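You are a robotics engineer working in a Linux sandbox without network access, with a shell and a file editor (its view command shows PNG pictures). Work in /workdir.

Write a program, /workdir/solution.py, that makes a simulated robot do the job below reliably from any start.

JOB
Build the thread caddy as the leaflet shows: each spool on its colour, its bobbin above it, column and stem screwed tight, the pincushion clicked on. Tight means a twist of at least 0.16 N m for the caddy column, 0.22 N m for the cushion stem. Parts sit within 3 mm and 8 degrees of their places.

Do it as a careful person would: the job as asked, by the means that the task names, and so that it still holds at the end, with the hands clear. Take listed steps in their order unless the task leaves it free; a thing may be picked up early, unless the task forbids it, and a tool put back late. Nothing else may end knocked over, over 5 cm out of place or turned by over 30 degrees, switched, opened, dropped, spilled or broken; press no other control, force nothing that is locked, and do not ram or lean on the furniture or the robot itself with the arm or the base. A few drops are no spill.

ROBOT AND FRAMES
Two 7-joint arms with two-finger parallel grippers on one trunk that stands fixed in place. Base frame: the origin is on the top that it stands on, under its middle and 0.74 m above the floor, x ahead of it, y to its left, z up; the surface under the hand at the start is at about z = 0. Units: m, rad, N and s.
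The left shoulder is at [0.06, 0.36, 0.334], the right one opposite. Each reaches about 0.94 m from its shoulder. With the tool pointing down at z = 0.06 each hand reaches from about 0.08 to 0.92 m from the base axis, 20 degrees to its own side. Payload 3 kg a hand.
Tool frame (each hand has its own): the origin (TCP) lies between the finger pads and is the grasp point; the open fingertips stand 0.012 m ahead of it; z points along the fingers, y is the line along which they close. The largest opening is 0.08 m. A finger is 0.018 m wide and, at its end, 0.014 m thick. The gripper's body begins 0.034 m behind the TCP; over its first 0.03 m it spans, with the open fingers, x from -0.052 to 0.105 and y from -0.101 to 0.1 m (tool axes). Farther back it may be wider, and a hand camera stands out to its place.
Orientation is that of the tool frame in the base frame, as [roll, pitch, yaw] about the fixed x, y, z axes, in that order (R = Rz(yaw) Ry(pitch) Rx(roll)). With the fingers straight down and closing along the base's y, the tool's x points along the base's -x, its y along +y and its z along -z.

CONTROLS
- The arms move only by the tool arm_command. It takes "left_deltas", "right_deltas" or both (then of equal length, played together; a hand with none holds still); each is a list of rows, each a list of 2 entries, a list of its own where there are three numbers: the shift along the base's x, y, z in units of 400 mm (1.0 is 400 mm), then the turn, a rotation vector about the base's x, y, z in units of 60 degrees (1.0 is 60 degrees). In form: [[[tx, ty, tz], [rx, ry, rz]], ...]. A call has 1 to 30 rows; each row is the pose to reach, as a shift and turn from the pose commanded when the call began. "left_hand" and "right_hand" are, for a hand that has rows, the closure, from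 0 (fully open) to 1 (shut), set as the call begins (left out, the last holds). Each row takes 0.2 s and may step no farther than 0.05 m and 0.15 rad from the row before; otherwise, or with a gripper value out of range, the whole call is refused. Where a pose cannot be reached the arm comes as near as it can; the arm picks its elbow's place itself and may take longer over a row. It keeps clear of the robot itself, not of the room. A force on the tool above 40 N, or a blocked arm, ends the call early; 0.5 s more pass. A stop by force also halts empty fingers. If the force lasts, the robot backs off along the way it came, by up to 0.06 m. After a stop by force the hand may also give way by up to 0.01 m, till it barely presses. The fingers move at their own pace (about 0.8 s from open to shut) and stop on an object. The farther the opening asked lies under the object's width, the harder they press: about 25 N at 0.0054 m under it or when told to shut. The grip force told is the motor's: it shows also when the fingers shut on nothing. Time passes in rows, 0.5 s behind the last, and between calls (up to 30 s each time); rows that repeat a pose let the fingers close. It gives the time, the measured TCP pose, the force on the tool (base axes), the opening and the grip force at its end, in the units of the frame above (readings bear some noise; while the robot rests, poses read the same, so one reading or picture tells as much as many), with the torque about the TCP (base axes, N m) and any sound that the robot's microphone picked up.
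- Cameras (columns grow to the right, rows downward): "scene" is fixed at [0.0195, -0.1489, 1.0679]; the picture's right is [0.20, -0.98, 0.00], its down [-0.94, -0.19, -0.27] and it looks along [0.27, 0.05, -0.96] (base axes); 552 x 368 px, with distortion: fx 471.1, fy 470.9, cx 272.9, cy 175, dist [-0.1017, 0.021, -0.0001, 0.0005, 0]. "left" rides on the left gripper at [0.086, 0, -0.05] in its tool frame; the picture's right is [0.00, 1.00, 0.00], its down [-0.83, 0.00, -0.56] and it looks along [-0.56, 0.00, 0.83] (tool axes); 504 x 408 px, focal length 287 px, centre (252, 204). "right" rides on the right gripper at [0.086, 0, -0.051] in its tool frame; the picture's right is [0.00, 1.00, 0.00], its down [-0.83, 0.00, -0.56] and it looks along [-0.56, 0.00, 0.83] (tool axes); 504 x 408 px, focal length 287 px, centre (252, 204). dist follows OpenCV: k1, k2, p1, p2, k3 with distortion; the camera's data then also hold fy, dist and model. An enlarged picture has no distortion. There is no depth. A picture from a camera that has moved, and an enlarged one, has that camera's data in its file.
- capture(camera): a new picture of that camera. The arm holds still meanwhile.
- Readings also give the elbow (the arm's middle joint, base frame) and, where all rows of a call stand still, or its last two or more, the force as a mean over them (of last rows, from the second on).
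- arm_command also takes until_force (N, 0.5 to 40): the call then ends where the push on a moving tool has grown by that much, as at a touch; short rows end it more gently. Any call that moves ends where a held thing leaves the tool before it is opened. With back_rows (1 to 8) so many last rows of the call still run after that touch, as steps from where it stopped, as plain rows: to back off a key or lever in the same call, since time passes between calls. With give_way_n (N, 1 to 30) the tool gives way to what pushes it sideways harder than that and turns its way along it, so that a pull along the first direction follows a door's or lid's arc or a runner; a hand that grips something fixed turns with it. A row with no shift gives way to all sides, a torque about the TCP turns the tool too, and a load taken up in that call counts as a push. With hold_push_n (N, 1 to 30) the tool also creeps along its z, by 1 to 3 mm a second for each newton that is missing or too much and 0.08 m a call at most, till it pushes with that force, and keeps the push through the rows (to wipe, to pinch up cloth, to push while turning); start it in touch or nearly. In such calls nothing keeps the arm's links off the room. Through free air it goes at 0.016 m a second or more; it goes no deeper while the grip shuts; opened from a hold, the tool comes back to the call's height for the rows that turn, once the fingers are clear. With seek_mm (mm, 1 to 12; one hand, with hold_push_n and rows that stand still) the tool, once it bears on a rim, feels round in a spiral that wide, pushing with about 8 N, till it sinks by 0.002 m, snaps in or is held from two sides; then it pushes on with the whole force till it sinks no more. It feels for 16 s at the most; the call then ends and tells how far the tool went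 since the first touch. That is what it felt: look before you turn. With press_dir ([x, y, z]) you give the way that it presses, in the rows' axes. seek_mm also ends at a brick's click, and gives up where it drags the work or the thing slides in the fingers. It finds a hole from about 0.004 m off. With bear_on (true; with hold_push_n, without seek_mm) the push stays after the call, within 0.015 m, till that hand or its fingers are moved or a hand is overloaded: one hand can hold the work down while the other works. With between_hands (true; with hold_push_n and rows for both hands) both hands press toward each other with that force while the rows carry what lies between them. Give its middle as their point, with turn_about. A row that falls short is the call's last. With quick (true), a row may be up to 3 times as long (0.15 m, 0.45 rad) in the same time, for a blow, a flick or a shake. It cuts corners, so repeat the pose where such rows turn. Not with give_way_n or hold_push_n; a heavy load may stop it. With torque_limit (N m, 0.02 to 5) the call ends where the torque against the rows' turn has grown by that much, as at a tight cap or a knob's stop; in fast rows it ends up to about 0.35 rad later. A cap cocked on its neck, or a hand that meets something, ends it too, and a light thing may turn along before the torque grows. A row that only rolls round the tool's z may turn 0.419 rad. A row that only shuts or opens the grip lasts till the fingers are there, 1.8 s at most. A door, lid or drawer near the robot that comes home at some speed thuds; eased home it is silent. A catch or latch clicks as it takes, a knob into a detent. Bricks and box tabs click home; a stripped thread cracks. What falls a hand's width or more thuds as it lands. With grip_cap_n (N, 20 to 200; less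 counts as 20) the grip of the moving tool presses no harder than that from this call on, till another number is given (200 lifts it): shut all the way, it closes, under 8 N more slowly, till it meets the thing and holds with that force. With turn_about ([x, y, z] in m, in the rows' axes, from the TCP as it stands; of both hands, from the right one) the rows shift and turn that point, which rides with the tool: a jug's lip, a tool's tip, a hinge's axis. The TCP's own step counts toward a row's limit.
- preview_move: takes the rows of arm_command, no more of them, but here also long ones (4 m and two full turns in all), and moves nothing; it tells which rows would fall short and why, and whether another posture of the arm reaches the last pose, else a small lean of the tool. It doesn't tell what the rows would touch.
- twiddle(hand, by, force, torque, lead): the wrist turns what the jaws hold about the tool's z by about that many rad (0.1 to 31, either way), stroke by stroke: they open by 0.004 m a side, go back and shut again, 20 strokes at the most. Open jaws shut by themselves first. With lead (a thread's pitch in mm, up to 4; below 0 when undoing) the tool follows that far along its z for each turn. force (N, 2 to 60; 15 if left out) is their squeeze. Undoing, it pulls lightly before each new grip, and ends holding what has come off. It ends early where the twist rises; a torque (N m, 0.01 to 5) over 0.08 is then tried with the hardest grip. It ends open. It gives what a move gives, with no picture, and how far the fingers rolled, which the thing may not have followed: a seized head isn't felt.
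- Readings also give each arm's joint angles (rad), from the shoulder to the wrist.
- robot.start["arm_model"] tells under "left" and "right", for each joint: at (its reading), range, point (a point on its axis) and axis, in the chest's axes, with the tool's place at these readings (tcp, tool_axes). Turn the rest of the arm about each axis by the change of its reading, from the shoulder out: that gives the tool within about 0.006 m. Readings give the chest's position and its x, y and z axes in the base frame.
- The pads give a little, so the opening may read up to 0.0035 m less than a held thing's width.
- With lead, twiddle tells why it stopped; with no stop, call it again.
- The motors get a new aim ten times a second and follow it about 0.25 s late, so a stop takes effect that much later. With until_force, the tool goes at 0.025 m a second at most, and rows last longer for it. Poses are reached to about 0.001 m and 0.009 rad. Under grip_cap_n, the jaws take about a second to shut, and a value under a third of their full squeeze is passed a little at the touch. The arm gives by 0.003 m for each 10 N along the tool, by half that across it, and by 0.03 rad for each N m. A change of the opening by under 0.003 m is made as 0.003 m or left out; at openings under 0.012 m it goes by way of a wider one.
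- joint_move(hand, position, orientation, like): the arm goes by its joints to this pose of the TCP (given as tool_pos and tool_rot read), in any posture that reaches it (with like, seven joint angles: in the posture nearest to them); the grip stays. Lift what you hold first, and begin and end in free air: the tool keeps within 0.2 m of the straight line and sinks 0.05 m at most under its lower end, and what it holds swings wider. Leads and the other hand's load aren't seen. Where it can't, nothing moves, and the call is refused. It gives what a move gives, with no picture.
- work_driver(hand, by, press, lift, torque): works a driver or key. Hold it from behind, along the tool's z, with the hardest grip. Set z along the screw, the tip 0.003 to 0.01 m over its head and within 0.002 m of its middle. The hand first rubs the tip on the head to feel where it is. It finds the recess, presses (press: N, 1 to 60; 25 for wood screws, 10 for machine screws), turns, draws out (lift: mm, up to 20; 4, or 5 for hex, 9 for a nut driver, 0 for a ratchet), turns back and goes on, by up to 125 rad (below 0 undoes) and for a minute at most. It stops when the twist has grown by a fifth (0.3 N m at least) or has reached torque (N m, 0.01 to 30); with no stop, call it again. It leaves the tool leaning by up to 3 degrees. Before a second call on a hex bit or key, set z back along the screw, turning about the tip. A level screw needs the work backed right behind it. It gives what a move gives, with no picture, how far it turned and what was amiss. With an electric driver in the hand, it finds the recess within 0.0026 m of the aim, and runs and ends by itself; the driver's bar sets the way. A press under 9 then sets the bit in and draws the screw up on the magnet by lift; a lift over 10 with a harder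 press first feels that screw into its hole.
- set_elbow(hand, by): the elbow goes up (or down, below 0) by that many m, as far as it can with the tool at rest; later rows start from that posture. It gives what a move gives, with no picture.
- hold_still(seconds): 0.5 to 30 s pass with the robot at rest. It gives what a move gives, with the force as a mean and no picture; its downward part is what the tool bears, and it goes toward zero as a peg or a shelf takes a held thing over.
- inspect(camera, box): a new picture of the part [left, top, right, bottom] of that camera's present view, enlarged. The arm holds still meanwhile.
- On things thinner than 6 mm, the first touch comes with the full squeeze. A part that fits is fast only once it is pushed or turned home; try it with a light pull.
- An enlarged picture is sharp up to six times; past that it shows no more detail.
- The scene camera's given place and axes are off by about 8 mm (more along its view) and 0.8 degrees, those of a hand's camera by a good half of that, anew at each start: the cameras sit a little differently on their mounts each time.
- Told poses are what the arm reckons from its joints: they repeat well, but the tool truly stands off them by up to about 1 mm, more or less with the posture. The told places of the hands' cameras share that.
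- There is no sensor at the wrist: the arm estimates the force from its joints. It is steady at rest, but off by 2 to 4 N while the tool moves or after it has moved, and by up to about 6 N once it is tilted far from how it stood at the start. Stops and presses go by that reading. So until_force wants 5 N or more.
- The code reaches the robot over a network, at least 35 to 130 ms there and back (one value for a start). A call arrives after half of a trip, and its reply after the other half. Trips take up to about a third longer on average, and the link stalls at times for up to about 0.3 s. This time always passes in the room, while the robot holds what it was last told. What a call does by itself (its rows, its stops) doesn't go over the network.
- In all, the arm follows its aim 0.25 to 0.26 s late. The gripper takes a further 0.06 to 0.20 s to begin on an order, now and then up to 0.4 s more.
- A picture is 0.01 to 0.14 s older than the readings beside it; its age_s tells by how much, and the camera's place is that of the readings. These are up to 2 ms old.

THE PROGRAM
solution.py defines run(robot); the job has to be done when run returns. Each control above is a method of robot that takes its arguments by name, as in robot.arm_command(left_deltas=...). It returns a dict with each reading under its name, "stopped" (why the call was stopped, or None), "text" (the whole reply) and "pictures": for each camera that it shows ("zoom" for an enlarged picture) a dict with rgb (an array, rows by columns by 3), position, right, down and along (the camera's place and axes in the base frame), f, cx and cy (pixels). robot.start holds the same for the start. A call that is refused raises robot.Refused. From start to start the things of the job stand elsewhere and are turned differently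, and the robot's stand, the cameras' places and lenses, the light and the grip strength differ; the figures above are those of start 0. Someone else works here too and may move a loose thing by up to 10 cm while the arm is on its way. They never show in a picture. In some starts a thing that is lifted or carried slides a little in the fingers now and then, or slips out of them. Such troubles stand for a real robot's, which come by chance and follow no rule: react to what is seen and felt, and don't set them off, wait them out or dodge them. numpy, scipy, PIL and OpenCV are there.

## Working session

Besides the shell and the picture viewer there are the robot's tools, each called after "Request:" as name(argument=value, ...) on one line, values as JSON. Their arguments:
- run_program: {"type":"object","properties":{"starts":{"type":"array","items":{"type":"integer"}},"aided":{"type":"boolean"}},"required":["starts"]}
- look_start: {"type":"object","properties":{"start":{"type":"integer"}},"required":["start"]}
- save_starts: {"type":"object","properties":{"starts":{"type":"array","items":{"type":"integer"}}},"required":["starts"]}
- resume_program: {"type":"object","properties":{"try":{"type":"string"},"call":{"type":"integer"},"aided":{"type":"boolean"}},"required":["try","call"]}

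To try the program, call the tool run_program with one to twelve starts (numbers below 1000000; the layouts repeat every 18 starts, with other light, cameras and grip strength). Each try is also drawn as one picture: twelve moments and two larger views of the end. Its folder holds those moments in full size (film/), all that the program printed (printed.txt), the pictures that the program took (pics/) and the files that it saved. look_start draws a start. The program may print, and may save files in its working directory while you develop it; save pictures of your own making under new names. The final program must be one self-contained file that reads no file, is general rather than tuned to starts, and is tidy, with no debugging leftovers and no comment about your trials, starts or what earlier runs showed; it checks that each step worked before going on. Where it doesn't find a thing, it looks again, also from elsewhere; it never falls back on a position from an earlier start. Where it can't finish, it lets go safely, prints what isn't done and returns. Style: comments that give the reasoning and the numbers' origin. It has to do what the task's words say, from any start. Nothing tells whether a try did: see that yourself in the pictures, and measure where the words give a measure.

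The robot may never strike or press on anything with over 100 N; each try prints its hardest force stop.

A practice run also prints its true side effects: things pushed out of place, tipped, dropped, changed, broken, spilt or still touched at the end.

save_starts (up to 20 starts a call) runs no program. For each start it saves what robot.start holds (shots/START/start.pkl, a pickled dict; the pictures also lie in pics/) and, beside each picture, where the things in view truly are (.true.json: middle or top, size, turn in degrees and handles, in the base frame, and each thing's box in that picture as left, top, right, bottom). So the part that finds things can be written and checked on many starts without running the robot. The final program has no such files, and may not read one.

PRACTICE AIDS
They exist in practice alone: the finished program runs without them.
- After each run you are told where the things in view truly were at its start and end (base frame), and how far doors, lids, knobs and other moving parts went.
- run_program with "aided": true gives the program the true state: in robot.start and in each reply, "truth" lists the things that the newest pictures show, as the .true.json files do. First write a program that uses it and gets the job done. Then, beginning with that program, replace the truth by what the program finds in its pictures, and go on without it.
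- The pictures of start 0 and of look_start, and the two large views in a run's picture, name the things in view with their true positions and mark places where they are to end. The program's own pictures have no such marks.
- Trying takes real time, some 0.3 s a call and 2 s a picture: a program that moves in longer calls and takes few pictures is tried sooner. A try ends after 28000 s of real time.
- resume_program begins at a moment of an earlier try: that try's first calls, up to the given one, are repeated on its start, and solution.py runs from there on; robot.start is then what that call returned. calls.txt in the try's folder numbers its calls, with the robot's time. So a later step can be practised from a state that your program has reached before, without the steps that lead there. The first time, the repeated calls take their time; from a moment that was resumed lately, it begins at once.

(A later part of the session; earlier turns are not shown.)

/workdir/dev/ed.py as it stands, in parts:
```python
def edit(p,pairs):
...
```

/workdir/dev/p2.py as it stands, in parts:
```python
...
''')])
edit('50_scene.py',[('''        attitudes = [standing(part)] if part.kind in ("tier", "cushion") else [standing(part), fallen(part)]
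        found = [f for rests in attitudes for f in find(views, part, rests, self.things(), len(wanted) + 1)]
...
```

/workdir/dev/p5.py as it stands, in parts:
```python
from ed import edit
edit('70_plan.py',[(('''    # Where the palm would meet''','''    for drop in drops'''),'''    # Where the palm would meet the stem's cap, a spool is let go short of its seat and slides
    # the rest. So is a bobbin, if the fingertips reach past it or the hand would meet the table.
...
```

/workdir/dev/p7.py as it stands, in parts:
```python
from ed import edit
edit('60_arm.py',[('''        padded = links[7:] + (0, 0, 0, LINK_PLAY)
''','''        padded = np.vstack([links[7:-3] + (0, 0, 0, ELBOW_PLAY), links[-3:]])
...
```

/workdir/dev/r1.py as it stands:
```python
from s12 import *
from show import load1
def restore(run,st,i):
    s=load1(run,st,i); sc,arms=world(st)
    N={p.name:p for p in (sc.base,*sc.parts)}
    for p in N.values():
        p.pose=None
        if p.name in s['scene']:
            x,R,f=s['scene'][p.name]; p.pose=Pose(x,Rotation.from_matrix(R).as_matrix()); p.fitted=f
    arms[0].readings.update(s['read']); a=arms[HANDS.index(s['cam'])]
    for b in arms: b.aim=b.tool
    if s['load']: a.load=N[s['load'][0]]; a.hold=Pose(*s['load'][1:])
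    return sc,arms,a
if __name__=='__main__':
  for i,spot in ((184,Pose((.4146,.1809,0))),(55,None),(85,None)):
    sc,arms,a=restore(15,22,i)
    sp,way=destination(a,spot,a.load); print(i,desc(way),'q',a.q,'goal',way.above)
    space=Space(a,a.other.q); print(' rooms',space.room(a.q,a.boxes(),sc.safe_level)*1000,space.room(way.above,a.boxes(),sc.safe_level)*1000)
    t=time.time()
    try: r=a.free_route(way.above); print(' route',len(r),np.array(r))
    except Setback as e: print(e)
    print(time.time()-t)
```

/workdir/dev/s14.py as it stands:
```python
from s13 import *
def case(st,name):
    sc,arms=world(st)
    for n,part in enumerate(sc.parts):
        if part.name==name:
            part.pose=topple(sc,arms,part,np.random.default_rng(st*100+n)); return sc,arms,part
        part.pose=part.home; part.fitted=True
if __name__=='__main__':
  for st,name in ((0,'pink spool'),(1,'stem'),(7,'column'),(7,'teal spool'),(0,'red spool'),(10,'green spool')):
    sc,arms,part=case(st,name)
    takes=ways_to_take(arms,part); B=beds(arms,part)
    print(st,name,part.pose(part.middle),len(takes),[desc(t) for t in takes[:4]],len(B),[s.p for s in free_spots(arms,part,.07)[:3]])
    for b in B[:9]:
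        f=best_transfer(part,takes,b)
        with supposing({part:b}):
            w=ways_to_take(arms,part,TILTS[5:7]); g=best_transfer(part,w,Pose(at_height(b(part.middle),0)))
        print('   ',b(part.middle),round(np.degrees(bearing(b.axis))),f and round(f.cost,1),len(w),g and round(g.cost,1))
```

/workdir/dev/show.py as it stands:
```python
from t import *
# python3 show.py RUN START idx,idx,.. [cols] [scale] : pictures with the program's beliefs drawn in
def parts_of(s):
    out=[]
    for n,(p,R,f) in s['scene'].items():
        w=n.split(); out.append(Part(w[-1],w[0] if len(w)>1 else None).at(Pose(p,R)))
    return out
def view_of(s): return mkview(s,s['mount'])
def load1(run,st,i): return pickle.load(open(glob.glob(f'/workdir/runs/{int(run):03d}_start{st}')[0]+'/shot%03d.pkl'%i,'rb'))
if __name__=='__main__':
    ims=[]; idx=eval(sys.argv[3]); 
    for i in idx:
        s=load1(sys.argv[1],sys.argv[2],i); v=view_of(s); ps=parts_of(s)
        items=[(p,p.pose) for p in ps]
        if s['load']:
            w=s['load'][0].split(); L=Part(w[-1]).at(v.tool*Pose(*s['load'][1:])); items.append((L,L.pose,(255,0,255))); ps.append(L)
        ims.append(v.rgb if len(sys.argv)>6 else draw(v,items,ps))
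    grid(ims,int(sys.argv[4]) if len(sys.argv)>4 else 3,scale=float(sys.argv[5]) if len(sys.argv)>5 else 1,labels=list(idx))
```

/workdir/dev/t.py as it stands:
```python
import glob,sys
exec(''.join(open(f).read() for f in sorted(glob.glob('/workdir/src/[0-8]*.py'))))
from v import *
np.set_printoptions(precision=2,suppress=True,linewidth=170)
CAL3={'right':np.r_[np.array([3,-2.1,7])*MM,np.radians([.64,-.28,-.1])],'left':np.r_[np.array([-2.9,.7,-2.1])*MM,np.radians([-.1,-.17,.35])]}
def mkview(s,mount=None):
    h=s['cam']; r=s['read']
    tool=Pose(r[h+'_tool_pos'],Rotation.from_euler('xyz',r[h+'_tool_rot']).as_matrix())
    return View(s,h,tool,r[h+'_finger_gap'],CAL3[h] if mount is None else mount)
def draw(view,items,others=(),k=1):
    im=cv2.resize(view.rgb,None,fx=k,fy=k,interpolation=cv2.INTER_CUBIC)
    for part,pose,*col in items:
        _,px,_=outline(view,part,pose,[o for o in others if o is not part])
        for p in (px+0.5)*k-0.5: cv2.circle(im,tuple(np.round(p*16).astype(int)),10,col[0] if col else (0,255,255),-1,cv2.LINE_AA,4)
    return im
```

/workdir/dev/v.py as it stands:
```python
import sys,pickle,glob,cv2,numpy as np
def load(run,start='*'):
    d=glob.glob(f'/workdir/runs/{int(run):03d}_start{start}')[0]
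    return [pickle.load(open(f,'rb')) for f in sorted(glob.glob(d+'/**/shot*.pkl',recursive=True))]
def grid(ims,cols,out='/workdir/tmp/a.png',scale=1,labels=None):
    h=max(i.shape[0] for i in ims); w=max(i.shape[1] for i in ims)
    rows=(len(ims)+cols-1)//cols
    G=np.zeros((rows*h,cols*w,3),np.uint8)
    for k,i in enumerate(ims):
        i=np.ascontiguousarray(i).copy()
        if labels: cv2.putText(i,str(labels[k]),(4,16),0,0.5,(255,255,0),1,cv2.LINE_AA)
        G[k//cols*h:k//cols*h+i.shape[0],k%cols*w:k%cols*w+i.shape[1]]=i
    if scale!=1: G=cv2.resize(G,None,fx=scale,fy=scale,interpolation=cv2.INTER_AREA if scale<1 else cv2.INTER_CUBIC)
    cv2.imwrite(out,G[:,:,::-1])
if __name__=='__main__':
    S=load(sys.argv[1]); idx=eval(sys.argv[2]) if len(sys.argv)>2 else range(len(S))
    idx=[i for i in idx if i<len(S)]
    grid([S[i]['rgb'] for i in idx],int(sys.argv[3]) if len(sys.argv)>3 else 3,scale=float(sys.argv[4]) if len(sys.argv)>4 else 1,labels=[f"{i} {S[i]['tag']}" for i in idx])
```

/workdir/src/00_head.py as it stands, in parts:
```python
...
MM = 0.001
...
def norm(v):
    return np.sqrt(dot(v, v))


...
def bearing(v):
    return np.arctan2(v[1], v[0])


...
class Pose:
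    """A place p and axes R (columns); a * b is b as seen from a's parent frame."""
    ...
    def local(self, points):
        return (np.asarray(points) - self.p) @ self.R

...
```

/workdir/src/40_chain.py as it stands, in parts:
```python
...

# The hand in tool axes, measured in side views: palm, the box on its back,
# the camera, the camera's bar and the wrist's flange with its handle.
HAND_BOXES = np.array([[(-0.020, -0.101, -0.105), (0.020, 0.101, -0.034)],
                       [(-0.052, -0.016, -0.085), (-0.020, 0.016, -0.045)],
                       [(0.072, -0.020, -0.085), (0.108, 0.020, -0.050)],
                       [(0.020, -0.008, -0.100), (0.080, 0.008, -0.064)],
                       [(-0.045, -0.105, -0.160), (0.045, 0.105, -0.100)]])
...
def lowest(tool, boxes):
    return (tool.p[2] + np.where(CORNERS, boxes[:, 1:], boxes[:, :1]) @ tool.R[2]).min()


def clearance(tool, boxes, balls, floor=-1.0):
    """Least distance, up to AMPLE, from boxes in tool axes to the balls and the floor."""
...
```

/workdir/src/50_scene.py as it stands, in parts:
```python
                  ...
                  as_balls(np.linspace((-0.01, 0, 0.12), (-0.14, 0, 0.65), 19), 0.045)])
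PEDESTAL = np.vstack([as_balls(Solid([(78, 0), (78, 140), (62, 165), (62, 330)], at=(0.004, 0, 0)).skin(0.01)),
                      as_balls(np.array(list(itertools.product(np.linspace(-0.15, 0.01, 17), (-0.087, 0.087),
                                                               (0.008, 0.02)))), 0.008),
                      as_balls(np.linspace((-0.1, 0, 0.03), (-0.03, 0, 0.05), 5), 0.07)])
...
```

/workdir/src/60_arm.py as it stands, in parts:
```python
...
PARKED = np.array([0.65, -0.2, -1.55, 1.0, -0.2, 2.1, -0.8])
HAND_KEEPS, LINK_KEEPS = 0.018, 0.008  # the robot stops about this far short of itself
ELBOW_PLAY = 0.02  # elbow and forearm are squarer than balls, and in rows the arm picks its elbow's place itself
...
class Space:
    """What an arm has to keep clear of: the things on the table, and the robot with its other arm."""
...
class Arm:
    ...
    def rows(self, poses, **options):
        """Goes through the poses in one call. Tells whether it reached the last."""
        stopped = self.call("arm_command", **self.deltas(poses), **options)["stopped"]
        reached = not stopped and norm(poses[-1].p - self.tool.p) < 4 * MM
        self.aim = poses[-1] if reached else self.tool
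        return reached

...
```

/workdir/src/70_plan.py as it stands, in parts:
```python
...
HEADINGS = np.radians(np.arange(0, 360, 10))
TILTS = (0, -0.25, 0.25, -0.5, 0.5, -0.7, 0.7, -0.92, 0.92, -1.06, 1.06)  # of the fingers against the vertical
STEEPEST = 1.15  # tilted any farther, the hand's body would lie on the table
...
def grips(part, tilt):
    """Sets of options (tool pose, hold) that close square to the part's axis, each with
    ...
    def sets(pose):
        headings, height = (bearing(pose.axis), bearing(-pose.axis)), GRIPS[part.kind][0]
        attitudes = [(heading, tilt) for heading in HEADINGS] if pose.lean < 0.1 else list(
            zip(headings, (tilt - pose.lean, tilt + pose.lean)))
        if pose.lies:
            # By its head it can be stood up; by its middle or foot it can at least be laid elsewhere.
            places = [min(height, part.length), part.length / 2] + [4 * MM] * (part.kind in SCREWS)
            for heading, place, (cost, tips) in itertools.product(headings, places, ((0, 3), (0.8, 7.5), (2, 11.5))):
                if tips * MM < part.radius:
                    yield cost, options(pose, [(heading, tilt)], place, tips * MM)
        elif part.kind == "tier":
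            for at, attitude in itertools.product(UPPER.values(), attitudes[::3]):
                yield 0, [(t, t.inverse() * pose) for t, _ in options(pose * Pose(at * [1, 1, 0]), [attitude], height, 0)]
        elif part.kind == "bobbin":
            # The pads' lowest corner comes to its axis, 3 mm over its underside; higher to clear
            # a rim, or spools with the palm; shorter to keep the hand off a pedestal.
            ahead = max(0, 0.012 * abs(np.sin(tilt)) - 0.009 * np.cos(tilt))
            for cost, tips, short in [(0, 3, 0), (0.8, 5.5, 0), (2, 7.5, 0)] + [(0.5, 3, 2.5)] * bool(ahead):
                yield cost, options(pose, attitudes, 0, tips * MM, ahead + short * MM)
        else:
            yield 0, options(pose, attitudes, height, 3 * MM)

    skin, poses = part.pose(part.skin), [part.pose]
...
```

```bash
cd /workdir/dev && cat > s16.py <<'E'
from r1 import *
sc,arms,a=restore(24,9,72)
part=[p for p in sc.parts if p.name=='yellow bobbin'][0]
arm=arms[1]; space=Space(arm,but=part)
for tilt in (-0.92,-1.06):
  for cost,options in grips(part,tilt):
    print(tilt,cost,'lowest',lowest(options[0][0],HAND_BOXES)*1000)
    for tool,hold in options[-6:]+options[:7]:
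        B=space.things
        c=tool.local(B[:,:3]); mid,half=HAND_BOXES.mean(1),(HAND_BOXES[:,1]-HAND_BOXES[:,0])/2
        d=np.linalg.norm(np.maximum(np.abs(c[None]-mid[:,None])-half[:,None],0),axis=2)-B[:,3]
        i,j=np.unravel_index(d.argmin(),d.shape)
        if cost in (0.5,): print(np.degrees(bearing(-tool.R[:,0])).round(),i,B[j]*1000,d.min()*1000, clearance(tool,HAND_BOXES,space.robot)*1000)
E
OMP_NUM_THREADS=1 timeout 500 python3 s16.py | cut -c1-400
```

```text
-0.92 0 lowest 3.3208792671136615
-0.92 0.8 lowest 5.820879267113661
-0.92 2 lowest 7.820879267113659
-0.92 0.5 lowest 3.3208792671136615
-60.0 0 [ 259.48 -355.39    9.      0.  ] 13.116210216476107 0.0
-50.0 0 [ 262.03 -340.08    9.      0.  ] 13.144140061903226 9.175126440823078
-40.0 0 [ 256.61 -325.53    9.      0.  ] 13.167409427763696 10.177918709814548
-30.0 1 [ 261.4 -375.3    9.     0. ] 3.8516568228197974 10.579575784504414
-20.0 1 [ 260.44 -365.35    9.      0.  ] 0.7675270253574216 12.046923860907555
-10.0 1 [ 259.48 -355.39    9.      0.  ] 0.0 15.149122104048729
-0.0 1 [ 259.48 -355.39    9.      0.  ] 0.0 17.48482882976532
10.0 1 [ 259.   -350.42    9.      0.  ] 0.0 17.663758248090744
20.0 1 [ 257.57 -335.49    9.      0.  ] 0.0 14.697675593197346
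30.0 1 [ 256.13 -320.55    9.      0.  ] 0.32127716776827325 12.637611478567123
40.0 1 [ 254.7  -305.62    9.      0.  ] 3.257190743906978 10.61065774410963
50.0 1 [ 253.26 -290.69    9.      0.  ] 8.06524006876393 9.84548032283783
60.0 0 [ 262.51 -345.06    9.      0.  ] 13.117507527359447 10.051961056888103
-1.06 0 lowest -6.645577074784366
-1.06 0.8 lowest -4.145577074784367
-1.06 2 lowest -2.1455770747843688
-1.06 0.5 lowest -6.645577074784366
-60.0 0 [ 263.46 -355.01    9.      0.  ] 6.921530325063205 0.7586106657981873
-50.0 0 [ 258.52 -345.44    9.      0.  ] 6.908074472577267 16.389330849051476
-40.0 0 [ 257.09 -330.51    9.      0.  ] 6.894071552928384 23.83267693221569
-30.0 1 [ 261.4 -375.3    9.     0. ] 3.2052140903282256 26.961570605635643
-20.0 1 [ 261.4 -375.3    9.     0. ] 0.0 29.891105368733406
-10.0 1 [ 261.4 -375.3    9.     0. ] 0.0 33.153560012578964
-0.0 1 [ 260.44 -365.35    9.      0.  ] 0.0 35.96924617886543
10.0 1 [ 259.   -350.42    9.      0.  ] 0.0 36.14930808544159
20.0 1 [ 257.57 -335.49    9.      0.  ] 0.0 33.10845047235489
30.0 1 [ 256.13 -320.55    9.      0.  ] 0.0 29.712194576859474
40.0 1 [ 254.7  -305.62    9.      0.  ] 0.0 26.522383093833923
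50.0 1 [ 252.3  -280.74    9.      0.  ] 0.0 23.737864568829536
60.0 1 [ 250.87 -265.81    9.      0.  ] 6.243306697509663 17.259709537029266
```

```bash
cd /workdir/dev && ls; grep -l preview_move *.py; grep -h PREVIEW ../runs/*/log.txt | cut -c1-420 | sort | uniq -c | sort -rn | head -8; cd ..; python3 - <<'E'
import json,glob
for st in range(18):
    seen={}
    for f in glob.glob(f'shots/{st}/pics/*.true.json'):
        d=json.load(open(f))
        for t in (d if isinstance(d,list) else d.get('things',d)):
            if 'bobbin' in t['name'] and t['middle'][2]<0.008: seen[tuple(t['middle'])]=1
    print(st,list(seen))
E
```

```text
a1.py
a2.py
a3.py
a4.py
c1.py
c2.py
c3.py
c4.py
dims.py
e1.py
e10.py
e11.py
e12.py
e13.py
e14.py
e2.py
e3.py
e4.py
e5.py
e6.py
e7.py
e8.py
e9.py
ed.py
f1.py
f2.py
h0.py
h1.py
h2.py
h3.py
h4.py
h5.py
k0.py
m1.py
m2.py
meas.py
meas2.py
meas3.py
mk.sh
o2.py
orc.py
p1.py
p2.py
p3.py
p4.py
p5.py
p6.py
p7.py
pf.py
prof.py
r1.py
s1.py
s10.py
s10b.py
s11.py
s12.py
s13.py
s14.py
s15.py
s16.py
s17.py
s18.py
s2.py
s3.py
s4.py
s5.py
s6.py
s7.py
s8.py
s9.py
show.py
sm.py
t.py
t1.py
trace.py
v.py
xlib.py
y1.py
e10.py
e3.py
e9.py
trace.py
      2 PREVIEW 0.33 0.2 right hand would fall short: row 8, 9, 10, 11, 12 (row 8: the arm would meet the other arm; short by 0.009 m and 0.0 rad; no clear posture reaches the last pose from here) ['stopped', 'text', 'right hand would fall short', 'pictures']
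      2 PREVIEW 0.33 0.115 right hand would fall short: row 8, 9, 10, 11, 12 (row 8: the arm would meet the other arm; short by 0.01 m and 0.0 rad; no clear posture reaches the last pose from here) ['stopped', 'text', 'right hand would fall short', 'pictures']
      2   PREVIEW left hand would fall short: row 4, 5, 6, 7 (row 4: the arm would meet the robot's body; short by 0.018 m and 0.0 rad; no clear posture reaches the last pose from here; it does with the tool turned by [-0.192, 0.157, 0.087] rad about the base axes)
      1   PREVIEW right hand would fall short: row 5, 6 (row 5: the arm would meet the robot's body; short by 0.01 m and 0.0 rad; no clear posture reaches the last pose from here; it does with the tool turned by [0.105, 0.192, 0.14] rad about the base axes)
      1   PREVIEW right hand would fall short: row 5, 6 (row 5: the arm would meet the robot's body; short by 0.01 m and 0.0 rad; no clear posture reaches the last pose from here; it does with the tool turned by [-0.122, 0.192, 0.14] rad about the base axes)
      1   PREVIEW right hand would fall short: row 1, 2, 3, 4, 5 (row 1: the arm would meet the other arm; short by 0.007 m and 0.0 rad; another posture of the arm reaches the last pose)
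      1   PREVIEW left hand would fall short: row 5, 6 (row 5: the arm would meet the robot's body; short by 0.011 m and 0.0 rad; no clear posture reaches the last pose from here; it does with the tool turned by [-0.157, 0.157, 0.14] rad about the base axes)
      1   PREVIEW left hand would fall short: row 5, 6 (row 5: the arm would meet the robot's body; short by 0.01 m and 0.0 rad; no clear posture reaches the last pose from here; it does with the tool turned by [-0.157, 0.157, 0.14] rad about the base axes)Traceback (most recent call last):
  File "<stdin>", line 7, in <module>
KeyError: 'middle'
```

```bash
cd /workdir; cat dev/e10.py | head -60; cat dev/y1.py dev/s17.py dev/s18.py | head -90; head -c 700 shots/0/pics/000_scene.true.json
```

```text
def run(robot):
    import pickle
    job=Job(robot); L,R=job.arms; OUT=[]
    for arm in job.arms: arm.rise()
    for arm in job.arms: arm.set_gap(0.0305)
    axis=at_height(R.chain.shoulder,0)
    for arm in (R,L):
        arm.other.park()
        for b in np.radians((-100,-70,-35,7,45,80)):
          for facing,pitches in ((np.pi,(0.5,0.25,0.56)),(0,(-0.86,-0.5,-0.7,-0.95,-1.2))):
            space=Space(arm); best=None
            for r in (0.30,0.36):
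                qs=arm.chain.postures(Pose(axis+r*toward(b)+0.34*Z,hand_axes(b+facing,pitches[0])))
                goal=arm.chain.postures(Pose(axis+0.135*toward(b)+0.02*Z,hand_axes(b+facing,pitches[0])))
                if not len(qs) or not len(goal): continue
                g=goal[arm.chain.strain(goal).argmin()]
                for q in qs[np.argsort(norm(qs-g))][:60:6]:
                    if space.room(q,arm.boxes(),0.29).min()>0.004: best=q; break
                if best is not None: break
            if best is None: print(arm.hand,np.degrees(b),facing,'no posture'); continue
            try: arm.travel(best)
            except Setback as e: print(arm.hand,np.degrees(b),facing,e); continue
            for pitch in pitches:
              for off,z in ((0,0.018),(0.35,0.018),(-0.35,0.018),(0,0.06),(0,0.14)):
                T=arm.aim; ax=hand_axes(b+facing+off,pitch); mid=axis+0.19*toward(b)+z*Z; end=axis+0.09*toward(b)+z*Z
                poses=[Pose(T.p+(mid-T.p)*i/5,turn(rotvec(ax@T.R.T)*i/5)@T.R) for i in range(1,6)]+[Pose(mid+(end-mid)*i/25,ax) for i in range(1,26)]
                r=robot.preview_move(**arm.deltas(poses))
                OUT.append(dict(hand=arm.hand,b=b,facing=facing,pitch=pitch,off=off,z=z,q=arm.q,oq=arm.other.q,poses=[(p.p,p.R) for p in poses],text=r['text'],gap=arm.gap))
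    pickle.dump(OUT,open('oracle.pkl','wb')); print(len(OUT))
import pickle,glob,sys
run=int(sys.argv[1])
for st in sys.argv[2:]:
    print('##',st); last={}
    for i,f in enumerate(sorted(glob.glob(f'/workdir/runs/{run:03d}_start{st}/shot*.pkl'))[:170]):
        s=pickle.load(open(f,'rb'))
        for t in s['truth'] or []:
            n=t['name']
            if any(k in n for k in ('column','tier','stem','foot','base')):
                if not last: print(t)
                y=t.get('yaw',t.get('turn'))
                if n not in last or abs(last[n]-y)>0.5: print(i,n,y,t['centre'],s['load'] and s['load'][0]); last[n]=y
from s14 import *
sc,arms,part=setup(0,'yellow bobbin'); arm=arms[1]; space=Space(arm,but=part); chain=arm.chain
print(sc.safe_level)
watched=part.pose(circle(part.radius, part.face, 8))
for c,options in grips(part,-.86):
    w=best_approach(arm,part,options,watched,.05,20); print(w and (desc(w),w.above,chain.pose(w.above).p))
    tool,hold=options[29]; boxes=hand_boxes(opening(part))
    near = space.things[norm((space.things[:, :3] - watched[0])[:, :2]) < 0.25]
    print(room_above(tool,boxes,near))
    for r in (.1,.11,.12,.125,.14):
        Q=chain.postures(tool); q=Q[np.argmin(chain.strain(Q))]; ab=chain.follow(q,tool.shifted(r*Z))
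        print(r,clearance(tool.shifted(r*Z),boxes,near,sc.safe_level),ab,ab is not None and space.room(ab,boxes))
from s5 import *
# base finding with uncalibrated single views, and the part search on the survey views
for st in map(int,sys.argv[1:]):
    S=load(RUNS[st],st); V=[mkview(s,np.zeros(6)) for s in S if s['tag']=='full']
    S,VV,B,out=prep(st); sc=Scene(); line=f'{st}: '; t=time.time()
    for v in V[:10]:
        f=find([v],sc.base,upright(np.radians(np.arange(0,72,6)),0),[])
        line+=' '.join(f'{s:.2f}/{norm(p.p-B.pose.p)*1000:.0f}' for s,p in f)+' | '
    print(line,round(time.time()-t),flush=True)
{"time_s": 0.0, "things": [{"name": "caddy tier", "centre": [0.383, -0.416, 0.043], "size": [0.128, 0.128, 0.078], "yaw": -85.0, "tilt": 0, "foot_top_z": [0.004, 0.082], "box": [383, 142, 438, 195]}, {"name": "silk spool", "centre": [0.283, -0.304, 0.029], "size": [0.029, 0.029, 0.05], "yaw": -85.0, "tilt": 0, "foot_top_z": [0.004, 0.054], "box": [352, 189, 368, 207]}, {"name": "silk bobbin", "centre": [0.179, 0.096, 0.01], "size": [0.021, 0.021, 0.012], "yaw": -173.0, "tilt": 0, "foot_top_z": [0.004, 0.016], "box": [174, 206, 184, 216]}, {"name": "silk spool", "centre": [0.369, 0.035, 0.029], "size": [0.029, 0.029, 0.05], "yaw": -91.0, "tilt": 0, "foot_top_z": [0.004, 0.054], "box": [214, 1
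```

```bash
cd /workdir/dev; cat o2.py; OMP_NUM_THREADS=1 timeout 500 python3 o2.py 2>&1 | cut -c1-220 | tail -50; cd ..; python3 - <<'E'
import json,glob
for st in range(18):
    seen={}
    for f in glob.glob(f'shots/{st}/pics/*.true.json'):
        d=json.load(open(f))
        for t in d['things']:
            if 'bobbin' in t['name'] and t['centre'][2]<0.008: seen[tuple(t['centre'])]=1
    print(st,list(seen),end='; ')
E
```

```text
from t import *
import re,pickle
D=pickle.load(open('/workdir/runs/016_start18/oracle.pkl','rb'))
axis=np.array([.06,-.36,0]); rows={}
for d in D:
    m=re.search(r'fall short: row ([\d, ]+) \(row (\d+): ([^;]*);',d['text'])
    if not m: t='  ok '; d['r']=0.09; d['why']='ok'
    else:
        rs=[int(x) for x in m.group(1).split(',')]; why=m.group(3); k=rs[0]
        d['r']=norm((d['poses'][k-1][0]-axis)[:2]); d['why']=why; d['k']=k
        t=f"{d['r']*1000:4.0f}"+('b' if 'body' in why else 'j' if 'joint' in why else '?') if k>5 else '  -'+str(k)+('b' if 'body' in why else 'j')
    rows.setdefault((d['pitch'],d['off'],d['z']),{})[d['hand'][0],round(np.degrees(d['b']))]=t
cols=sorted({c for r in rows.values() for c in r}); print(' '*22,cols)
for k,r in rows.items(): print('%5.2f %5.2f %5.3f'%k,'   ',' '.join(f"{r.get(c,''):>10}" for c in cols))
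print({d['why'] for d in D})
pickle.dump(D,open('/workdir/tmp/o2.pkl','wb'))
                       [('l', 45), ('l', 80), ('r', -100), ('r', -70), ('r', -35), ('r', 7), ('r', 45), ('r', 80)]
 0.50  0.00 0.018           122b       126?        -3j        -3j        -3j        -3b       150j       150j
 0.50  0.35 0.018           126b        -3b       134j       134j       134j        -3b       158b       158b
 0.50 -0.35 0.018           126b       126b        -2j        -2j        -2j        -2j       138j       138j
 0.50  0.00 0.060           122b       122b        -4j        -4j        -4j        -3b       166j       166j
 0.50  0.00 0.140           110?       114b        -5j        -5j        -5j        -3b       158b       158b
 0.25  0.00 0.018           138b        -4b        -3j        -3j        -3j        -2b        -4j        -4j
 0.25  0.35 0.018           142b        -3b       166j       166j       166j        -2b        -4b        -4b
 0.25 -0.35 0.018           142b       142b        -2j        -2j        -2j        -2j       186j       186j
 0.25  0.00 0.060           138b        -4b        -3j        -3j        -3j        -3b        -4b        -4j
 0.25  0.00 0.140           110?        -5b        -3j        -4j        -4j        -3b        -5b        -5j
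 0.56  0.00 0.018           122b       118?        -3j        -3j        -3j        -3b       134j       134j
 0.56  0.35 0.018           122b        -3b       134j       134j       134j        -3b       142b       142b
 0.56 -0.35 0.018           122b       122b        -2j        -2j        -2j        -2j       126j       126j
 0.56  0.00 0.060           122b       118?        -4j        -4j        -4j        -3b       150j       150j
 0.56  0.00 0.140           114b       114b        -5j        -5j        -5j        -4b       146b       146b
-0.86  0.00 0.018           126b       122b       110b       114b       118b       122b       126b       122b
-0.86  0.35 0.018           126b        -3j       110b       114b       118b       126b       126b       126b
-0.86 -0.35 0.018           126b       126b       114b       114b       118b       126b       126b       126b
-0.86  0.00 0.060           114b       114b       110b       102b       106b       114b       114b       114b
-0.86  0.00 0.140           114b       114b       110b       110b       110b       114b       138b       114b
-0.50  0.00 0.018           162b       162b       146b       150b       154b       158b       162b       162b
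-0.50  0.35 0.018           162b       162b       146b       150b       154b       158b       162b       162b
-0.50 -0.35 0.018           162b        -5b       146b       150b       154b       162b       162b       158b
-0.50  0.00 0.060           162b       158b       146b       146b       154b       158b       162b       174b
-0.50  0.00 0.140           114?       114?       150b       150b       150b       158b       162j       166b
-0.70  0.00 0.018           142b       142b       126b       130b       134b       138b       142b       142b
-0.70  0.35 0.018           142b        -5b       126b       130b       134b       142b       142b       146b
-0.70 -0.35 0.018           142b       142b       126b       130b       134b       142b       142b       142b
-0.70  0.00 0.060           114b       114b       118b       118b       118b       118b       118b       114b
-0.70  0.00 0.140           114b       122b       130b       134b       134b       134b       154b       122b
-0.95  0.00 0.018           118b       114b       102b       102b       110b       114b       114b       114b
-0.95  0.35 0.018           118b        -3j       102b       106b       110b       118b       118b       118b
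-0.95 -0.35 0.018           118b       118b       110b       106b       110b       114b       118b       118b
-0.95  0.00 0.060           114b       114b       110b       102b       106b       114b       114b       114b
-0.95  0.00 0.140           114b       114b       102b       106b       106b       114b       130b       114b
-1.20  0.00 0.018            90b        -5b        ok         ok         ok         ok         90b        ok 
-1.20  0.35 0.018            94b        -3j        ok         ok         90b        94b        94b        -5b
-1.20 -0.35 0.018            94b        94b       102b        ok         ok         90b        94b        94b
-1.20  0.00 0.060           114b       114b       106b       102b       106b       110b       114b       110b
-1.20  0.00 0.140           114b       114b       102b       102b       106b       110b       114b       110b
{'joint 2, 7 at its end (1 is at the shoulder)', 'ok', "the arm would meet the robot's body", 'joint 1, 2 at its end (1 is at the shoulder)', 'joint 5 at its end (1 is at the shoulder)', 'the arm would meet the other arm
0 []; 1 [(0.184, -0.278, 0.006)]; 2 [(0.181, -0.345, 0.006)]; 3 [(0.157, -0.222, 0.006)]; 4 [(0.04, -0.13, 0.006)]; 5 [(0.218, -0.309, 0.006)]; 6 []; 7 [(0.082, -0.096, 0.006)]; 8 []; 9 [(0.178, -0.35, 0.006)]; 10 []; 11 []; 12 [(0.136, -0.201, 0.006)]; 13 []; 14 []; 15 [(0.131, -0.16, 0.006)]; 16 []; 17 [(0.294, -0.403, 0.006)]; 
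```

```bash
cd /workdir/dev; cat > o3.py <<'E'
from t import *
import pickle
D=pickle.load(open('/workdir/tmp/o2.pkl','rb'))
PED=PEDESTAL+[.06,-.36,0,0]; rows={}
for d in D:
    if 'body' in d['why'] and d.get('k',0)>6 and d['z']<0.03:
        a,b=[Pose(*d['poses'][d['k']-j]) for j in (2,1)]
        cs=[[clearance(p,HAND_BOXES[i:i+1],PED) for i in range(5)] for p in (a,b)]
        rows.setdefault((d['pitch'],d['off'],d['z']),{})[d['hand'][0],round(np.degrees(d['b']))]=f"{min(cs[1])*1000:.0f}-{min(cs[0])*1000:.0f}#{np.argmin(cs[1])}"
cols=sorted({c for r in rows.values() for c in r}); print(' '*22,cols)
for k,r in rows.items(): print('%5.2f %5.2f %5.3f'%k,'   ',' '.join(f"{r.get(c,''):>10}" for c in cols))
E
OMP_NUM_THREADS=1 timeout 500 python3 o3.py; grep -h "yellow bobbin \[" ../runs/*/log.txt | awk '{print $3,$4}' | tr -d '[' | awk '{printf "%.0f %.0f\n",$1/10,$2/10}' | sort | uniq -c
```

```text
                       [('l', 45), ('l', 80), ('r', -100), ('r', -70), ('r', -35), ('r', 7), ('r', 45), ('r', 80)]
-0.86  0.00 0.018        13-17#2    11-15#2      1-4#2      3-6#2      5-8#2     8-12#2    13-17#2    11-15#2
-0.86  0.35 0.018         9-13#2                 0-2#2      1-4#2      2-5#2     8-12#2     9-13#2    11-15#2
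-0.86 -0.35 0.018         8-12#2    10-14#2      1-4#2      1-3#2      2-5#2     8-12#2     8-12#2    10-14#2
-0.50  0.00 0.018        11-15#2    13-17#2      0-3#2      1-4#2      3-6#2      6-9#2    11-15#2    13-17#2
-0.50  0.35 0.018         8-12#2    10-14#2      0-2#2      1-4#2      2-5#2      5-9#2     8-12#2    10-14#2
-0.50 -0.35 0.018         8-12#2                 1-2#2      1-4#2      2-6#2     9-12#2     8-12#2     7-11#2
-0.70  0.00 0.018        12-16#2    14-18#2      2-5#2      3-6#2      5-8#2     7-11#2    12-16#2    14-18#2
-0.70  0.35 0.018         9-13#2                 0-2#2      1-4#2      2-5#2     8-11#2     9-13#2    15-18#2
-0.70 -0.35 0.018         9-13#2    11-14#2      0-3#2      1-4#2      3-6#2     8-11#2     9-13#2    11-14#2
-0.95  0.00 0.018        16-20#2    14-18#2      5-8#2      3-6#2     8-11#2    11-15#2    12-16#2    14-18#2
-0.95  0.35 0.018        12-16#2                 0-4#2      2-5#2      4-7#2    10-14#2    12-16#2    14-18#2
-0.95 -0.35 0.018        12-15#2    14-17#2     -2-1#0      3-6#2      5-8#2     7-10#2    12-15#2    14-17#2
-1.20 -0.35 0.018        16-20#2    18-22#2    -8--8#0                          11-15#2    16-20#2    18-22#2
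-1.20  0.35 0.018        17-21#2                                     12-15#2    15-19#2    17-21#2           
 0.50  0.35 0.018        18-22#1                                                           40-40#0    40-40#0
 0.56  0.35 0.018        18-21#1                                                           37-40#1    40-40#1
-1.20  0.00 0.018        17-21#2                                                           17-21#2           
 0.50  0.00 0.018        17-21#1                                                                             
 0.50 -0.35 0.018        17-21#1    19-23#1                                                                  
 0.25  0.00 0.018        18-22#1                                                                             
 0.25  0.35 0.018        19-23#1                                                                             
 0.25 -0.35 0.018        19-23#1    21-25#1                                                                  
 0.56  0.00 0.018        21-25#1                                                                             
 0.56 -0.35 0.018        17-21#1    19-23#1                                                                  
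     29 0 0
      2 0 16
     14 10 -47
      2 13 -16
      1 14 -20
      2 16 -22
     15 18 -34
      4 18 -35
      1 19 -28
      1 20 -27
      1 22 -31
      1 22 -36
     16 4 -13
```

```bash
cd /workdir/dev; python3 - <<'E'
import pickle,numpy as np
D=pickle.load(open('/workdir/tmp/o2.pkl','rb'))
d=D[0]; print(d['poses'][-1][0]-0.09*np.array([np.cos(d['b']),np.sin(d['b']),0]))
for st in range(0,18,3):
    s=pickle.load(open(f'/workdir/shots/{st}/start.pkl','rb')); print(s['arm_model']['right']['point'][:2],s['chest position'])
E
python3 show.py 24 9 79 1 2 raw
```

```text
[ 0.0601 -0.36    0.018 ]
[[0.06, -0.36, 0.0], [0.06, -0.36, 0.0]] [-0.0001, -0.0001, 0.3339]
[[0.06, -0.36, 0.0], [0.06, -0.36, 0.0]] [0.0001, -0.0, 0.3339]
[[0.06, -0.36, 0.0], [0.06, -0.36, 0.0]] [0.0001, -0.0001, 0.334]
[[0.06, -0.36, 0.0], [0.06, -0.36, 0.0]] [-0.0, -0.0, 0.334]
[[0.06, -0.36, 0.0], [0.06, -0.36, 0.0]] [0.0001, -0.0, 0.3341]
[[0.06, -0.36, 0.0], [0.06, -0.36, 0.0]] [0.0002, 0.0, 0.3338]Traceback (most recent call last):
  File "/workdir/dev/show.py", line 12, in <module>
    for i in idx:
             ^^^
TypeError: 'int' object is not iterable
```

View /workdir/tmp/a.png

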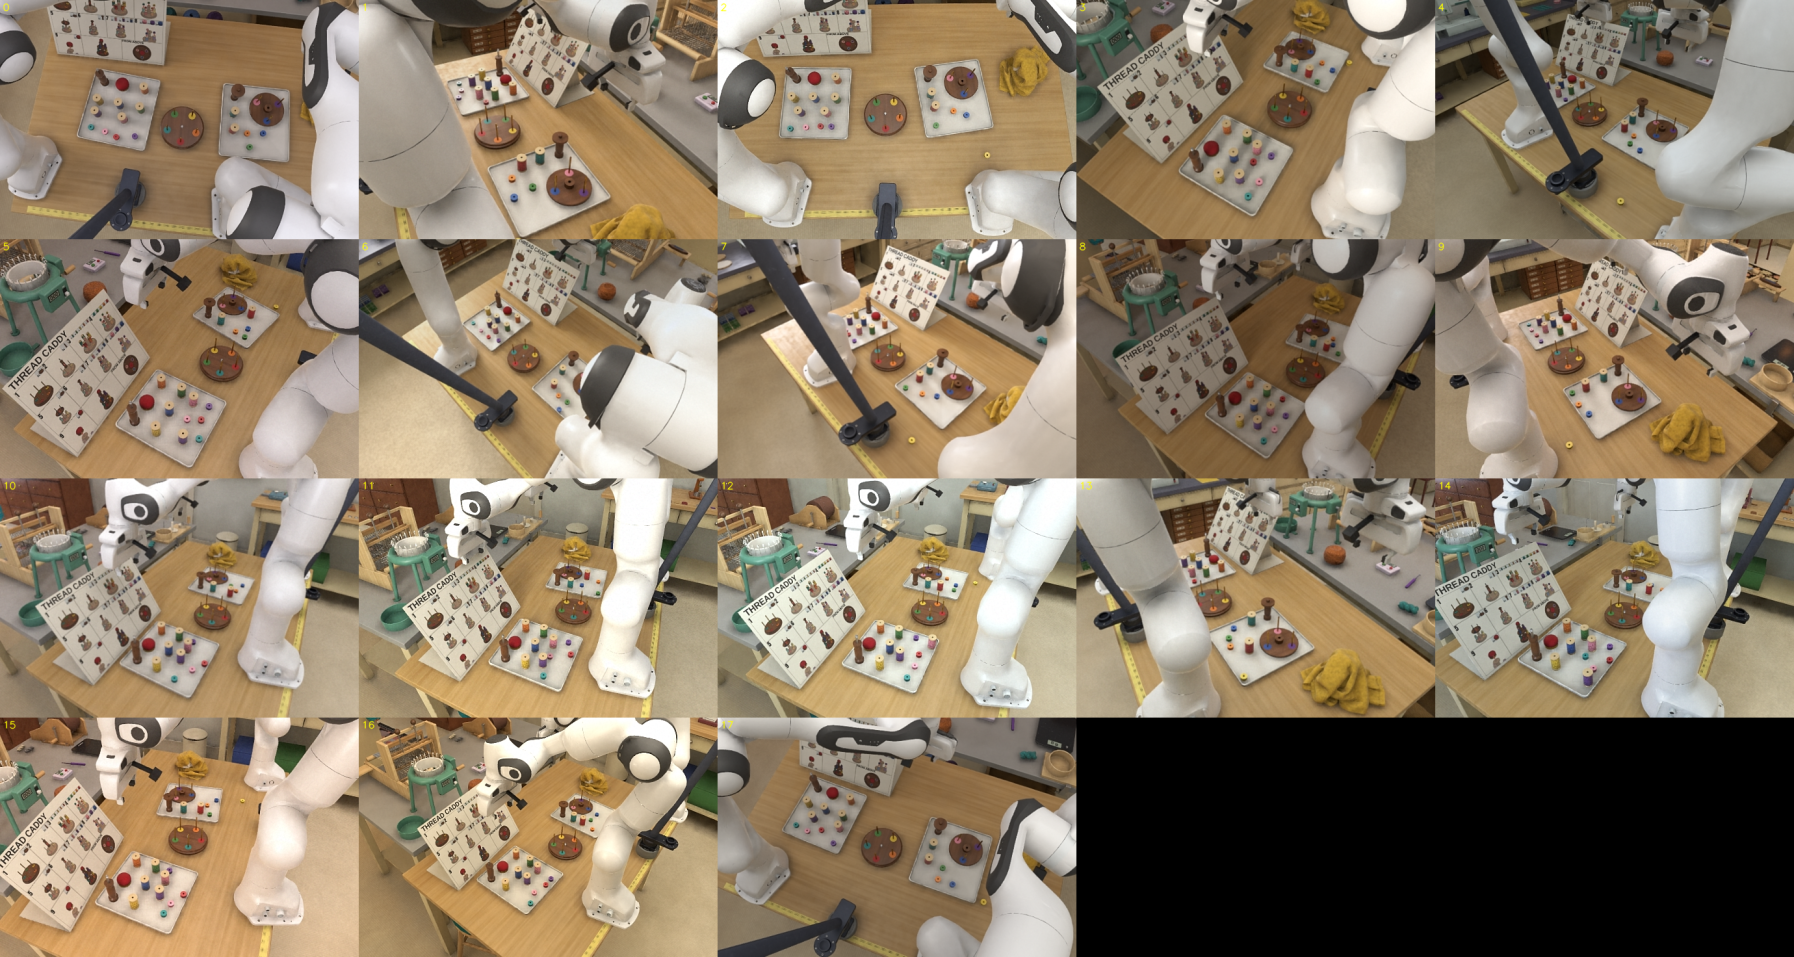

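```bash
cd /workdir/dev; cp -r ../src ../tmp/src_run24; python3 - <<'E'
from ed import edit
edit('40_chain.py',[
("""# The hand in tool axes, measured in side views: palm, the box on its back,
# the camera, the camera's bar and the wrist's flange with its handle.""",
"""# The hand in tool axes, measured in side views: palm, the box on its back,
# the slanted camera in two steps, its bar and the wrist's flange with its handle."""),
("""                       [(0.072, -0.020, -0.085), (0.108, 0.020, -0.050)],
""","""                       [(0.072, -0.020, -0.085), (0.108, 0.020, -0.058)],
                       [(0.072, -0.020, -0.058), (0.099, 0.020, -0.050)],
""")])
edit('50_scene.py',[("at=(0.004, 0, 0)","at=(0.004, 0.006, 0)")])
edit('60_arm.py',[("HAND_KEEPS, LINK_KEEPS = 0.018, 0.008","HAND_KEEPS, LINK_KEEPS = 0.017, 0.008")])
edit('70_plan.py',[
("TILTS = (0, -0.25, 0.25, -0.5, 0.5, -0.7, 0.7, -0.92, 0.92, -1.06, 1.06)  # of the fingers against the vertical",
"""# Tilts of the fingers against the vertical. At the last ones the camera or the hand's back just clears the table.
TILTS = (0, -0.25, 0.25, -0.5, 0.5, -0.7, 0.7, -0.92, 0.92, -1.06, 1.06, 0.56, 0.6, -0.86, -0.96)"""),
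(("            # The pads' lowest corner comes to its axis","        else:\n            yield 0, options(pose, attitudes, height, 3 * MM)"),
"""            # The pads' edge crosses its axis 3 mm over its underside, or at most 8 mm: the hand stays
            # higher to clear a rim or spools, or a tilted one stops short to keep off a pedestal.
            corner = 0.012 * abs(np.sin(tilt)) - 0.009 * np.cos(tilt)
            for cost, tips, short in ((0, 3, 0), (0.5, 3, 3), (0.8, 5.5, 0), (1.5, 3, 5), (1.8, 5.5, 2.5), (2, 7.5, 0)):
                if abs(tilt) > 0.4 or not short:
                    back = corner + short * MM / np.tan(max(abs(tilt), 0.4))
                    yield cost, options(pose, attitudes, 0, tips * MM, max(back, 0))
""")])
E
cat ed.py; sed -n '/elif part.kind == "bobbin"/,/skin, poses/p' ../src/70_plan.py; sed -i 's/range(5)\]/range(6)]/' o3.py; OMP_NUM_THREADS=1 timeout 500 python3 o3.py;  OMP_NUM_THREADS=1 timeout 500 python3 s12.py 9
```

```text
def edit(p,pairs):
    p='/workdir/src/'+p; s=open(p).read()
    for a,b in pairs:
        if isinstance(a,tuple):
            i=s.index(a[0]); j=s.index(a[1],i) if a[1] else len(s); s=s[:i]+b+s[j:]
        else:
            assert s.count(a)==1,(p,a,s.count(a)); s=s.replace(a,b)
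    open(p,'w').write(s)
        elif part.kind == "bobbin":
            # The pads' edge crosses its axis 3 mm over its underside, or at most 8 mm: the hand stays
            # higher to clear a rim or spools, or a tilted one stops short to keep off a pedestal.
            corner = 0.012 * abs(np.sin(tilt)) - 0.009 * np.cos(tilt)
            for cost, tips, short in ((0, 3, 0), (0.5, 3, 3), (0.8, 5.5, 0), (1.5, 3, 5), (1.8, 5.5, 2.5), (2, 7.5, 0)):
                if abs(tilt) > 0.4 or not short:
                    back = corner + short * MM / np.tan(max(abs(tilt), 0.4))
                    yield cost, options(pose, attitudes, 0, tips * MM, max(back, 0))
        else:
            yield 0, options(pose, attitudes, height, 3 * MM)

    skin, poses = part.pose(part.skin), [part.pose]
                       [('l', 45), ('l', 80), ('r', -100), ('r', -70), ('r', -35), ('r', 7), ('r', 45), ('r', 80)]
-0.86  0.00 0.018        15-19#2    11-15#2    12-16#2    14-18#2    14-18#2    13-17#2    15-19#2    11-15#2
-0.86  0.35 0.018        10-14#2                8-12#2    10-13#2    10-13#2    13-16#2    10-14#2    11-15#2
-0.86 -0.35 0.018        11-14#2    11-15#2      2-5#0    10-14#2    11-15#2    14-17#2    11-14#2    11-15#2
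-0.50  0.00 0.018        10-14#2    10-14#2     8-12#2     9-13#2     9-13#2     8-12#2    10-14#2    10-14#2
-0.50  0.35 0.018         8-12#2     8-12#2     7-10#2     8-12#2     7-11#2     6-10#2     8-12#2     8-12#2
-0.50 -0.35 0.018         9-12#2                 5-9#2     7-11#2     7-11#2    10-14#2     9-12#2      5-8#2
-0.70  0.00 0.018        12-16#2    12-16#2     9-13#2    11-15#2    11-15#2    10-14#2    12-16#2    12-16#2
-0.70  0.35 0.018         9-12#2                 6-9#2     7-11#2     7-11#2    10-14#2     9-12#2    13-17#2
-0.70 -0.35 0.018         8-12#2     8-12#2     7-10#2     9-13#2     8-12#2    11-15#2     8-12#2     8-12#2
-0.95  0.00 0.018        16-20#3    13-17#3    14-18#3    12-16#3    16-20#3    15-19#3    13-16#3    13-17#3
-0.95  0.35 0.018        12-15#3                9-13#3    10-14#3    11-15#3    14-18#3    12-15#3    13-17#3
-0.95 -0.35 0.018        12-16#3    12-16#3     -2-1#0    12-16#3    13-17#3    11-15#3    12-16#3    12-16#3
-1.20 -0.35 0.018        16-20#3    16-19#3    -8--8#0                          15-19#3    16-20#3    16-19#3
-1.20  0.35 0.018        15-19#3                                     17-21#3    17-21#3    15-19#3           
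 0.50  0.35 0.018        14-17#1                                                           40-40#0    40-40#0
 0.56  0.35 0.018        13-17#1                                                           33-37#1    34-38#1
-1.20  0.00 0.018        16-20#3                                                           16-20#3           
 0.50  0.00 0.018        13-17#1                                                                             
 0.50 -0.35 0.018        14-18#1    14-18#1                                                                  
 0.25  0.00 0.018        14-18#1                                                                             
 0.25  0.35 0.018        15-19#1                                                                             
 0.25 -0.35 0.018        15-19#1    15-19#1                                                                  
 0.56  0.00 0.018        17-21#1                                                                             
 0.56 -0.35 0.018        14-18#1    14-18#1                                                                  
START 9 [ 0.31  0.02 -0.  ] 2 12855
total 58s
```

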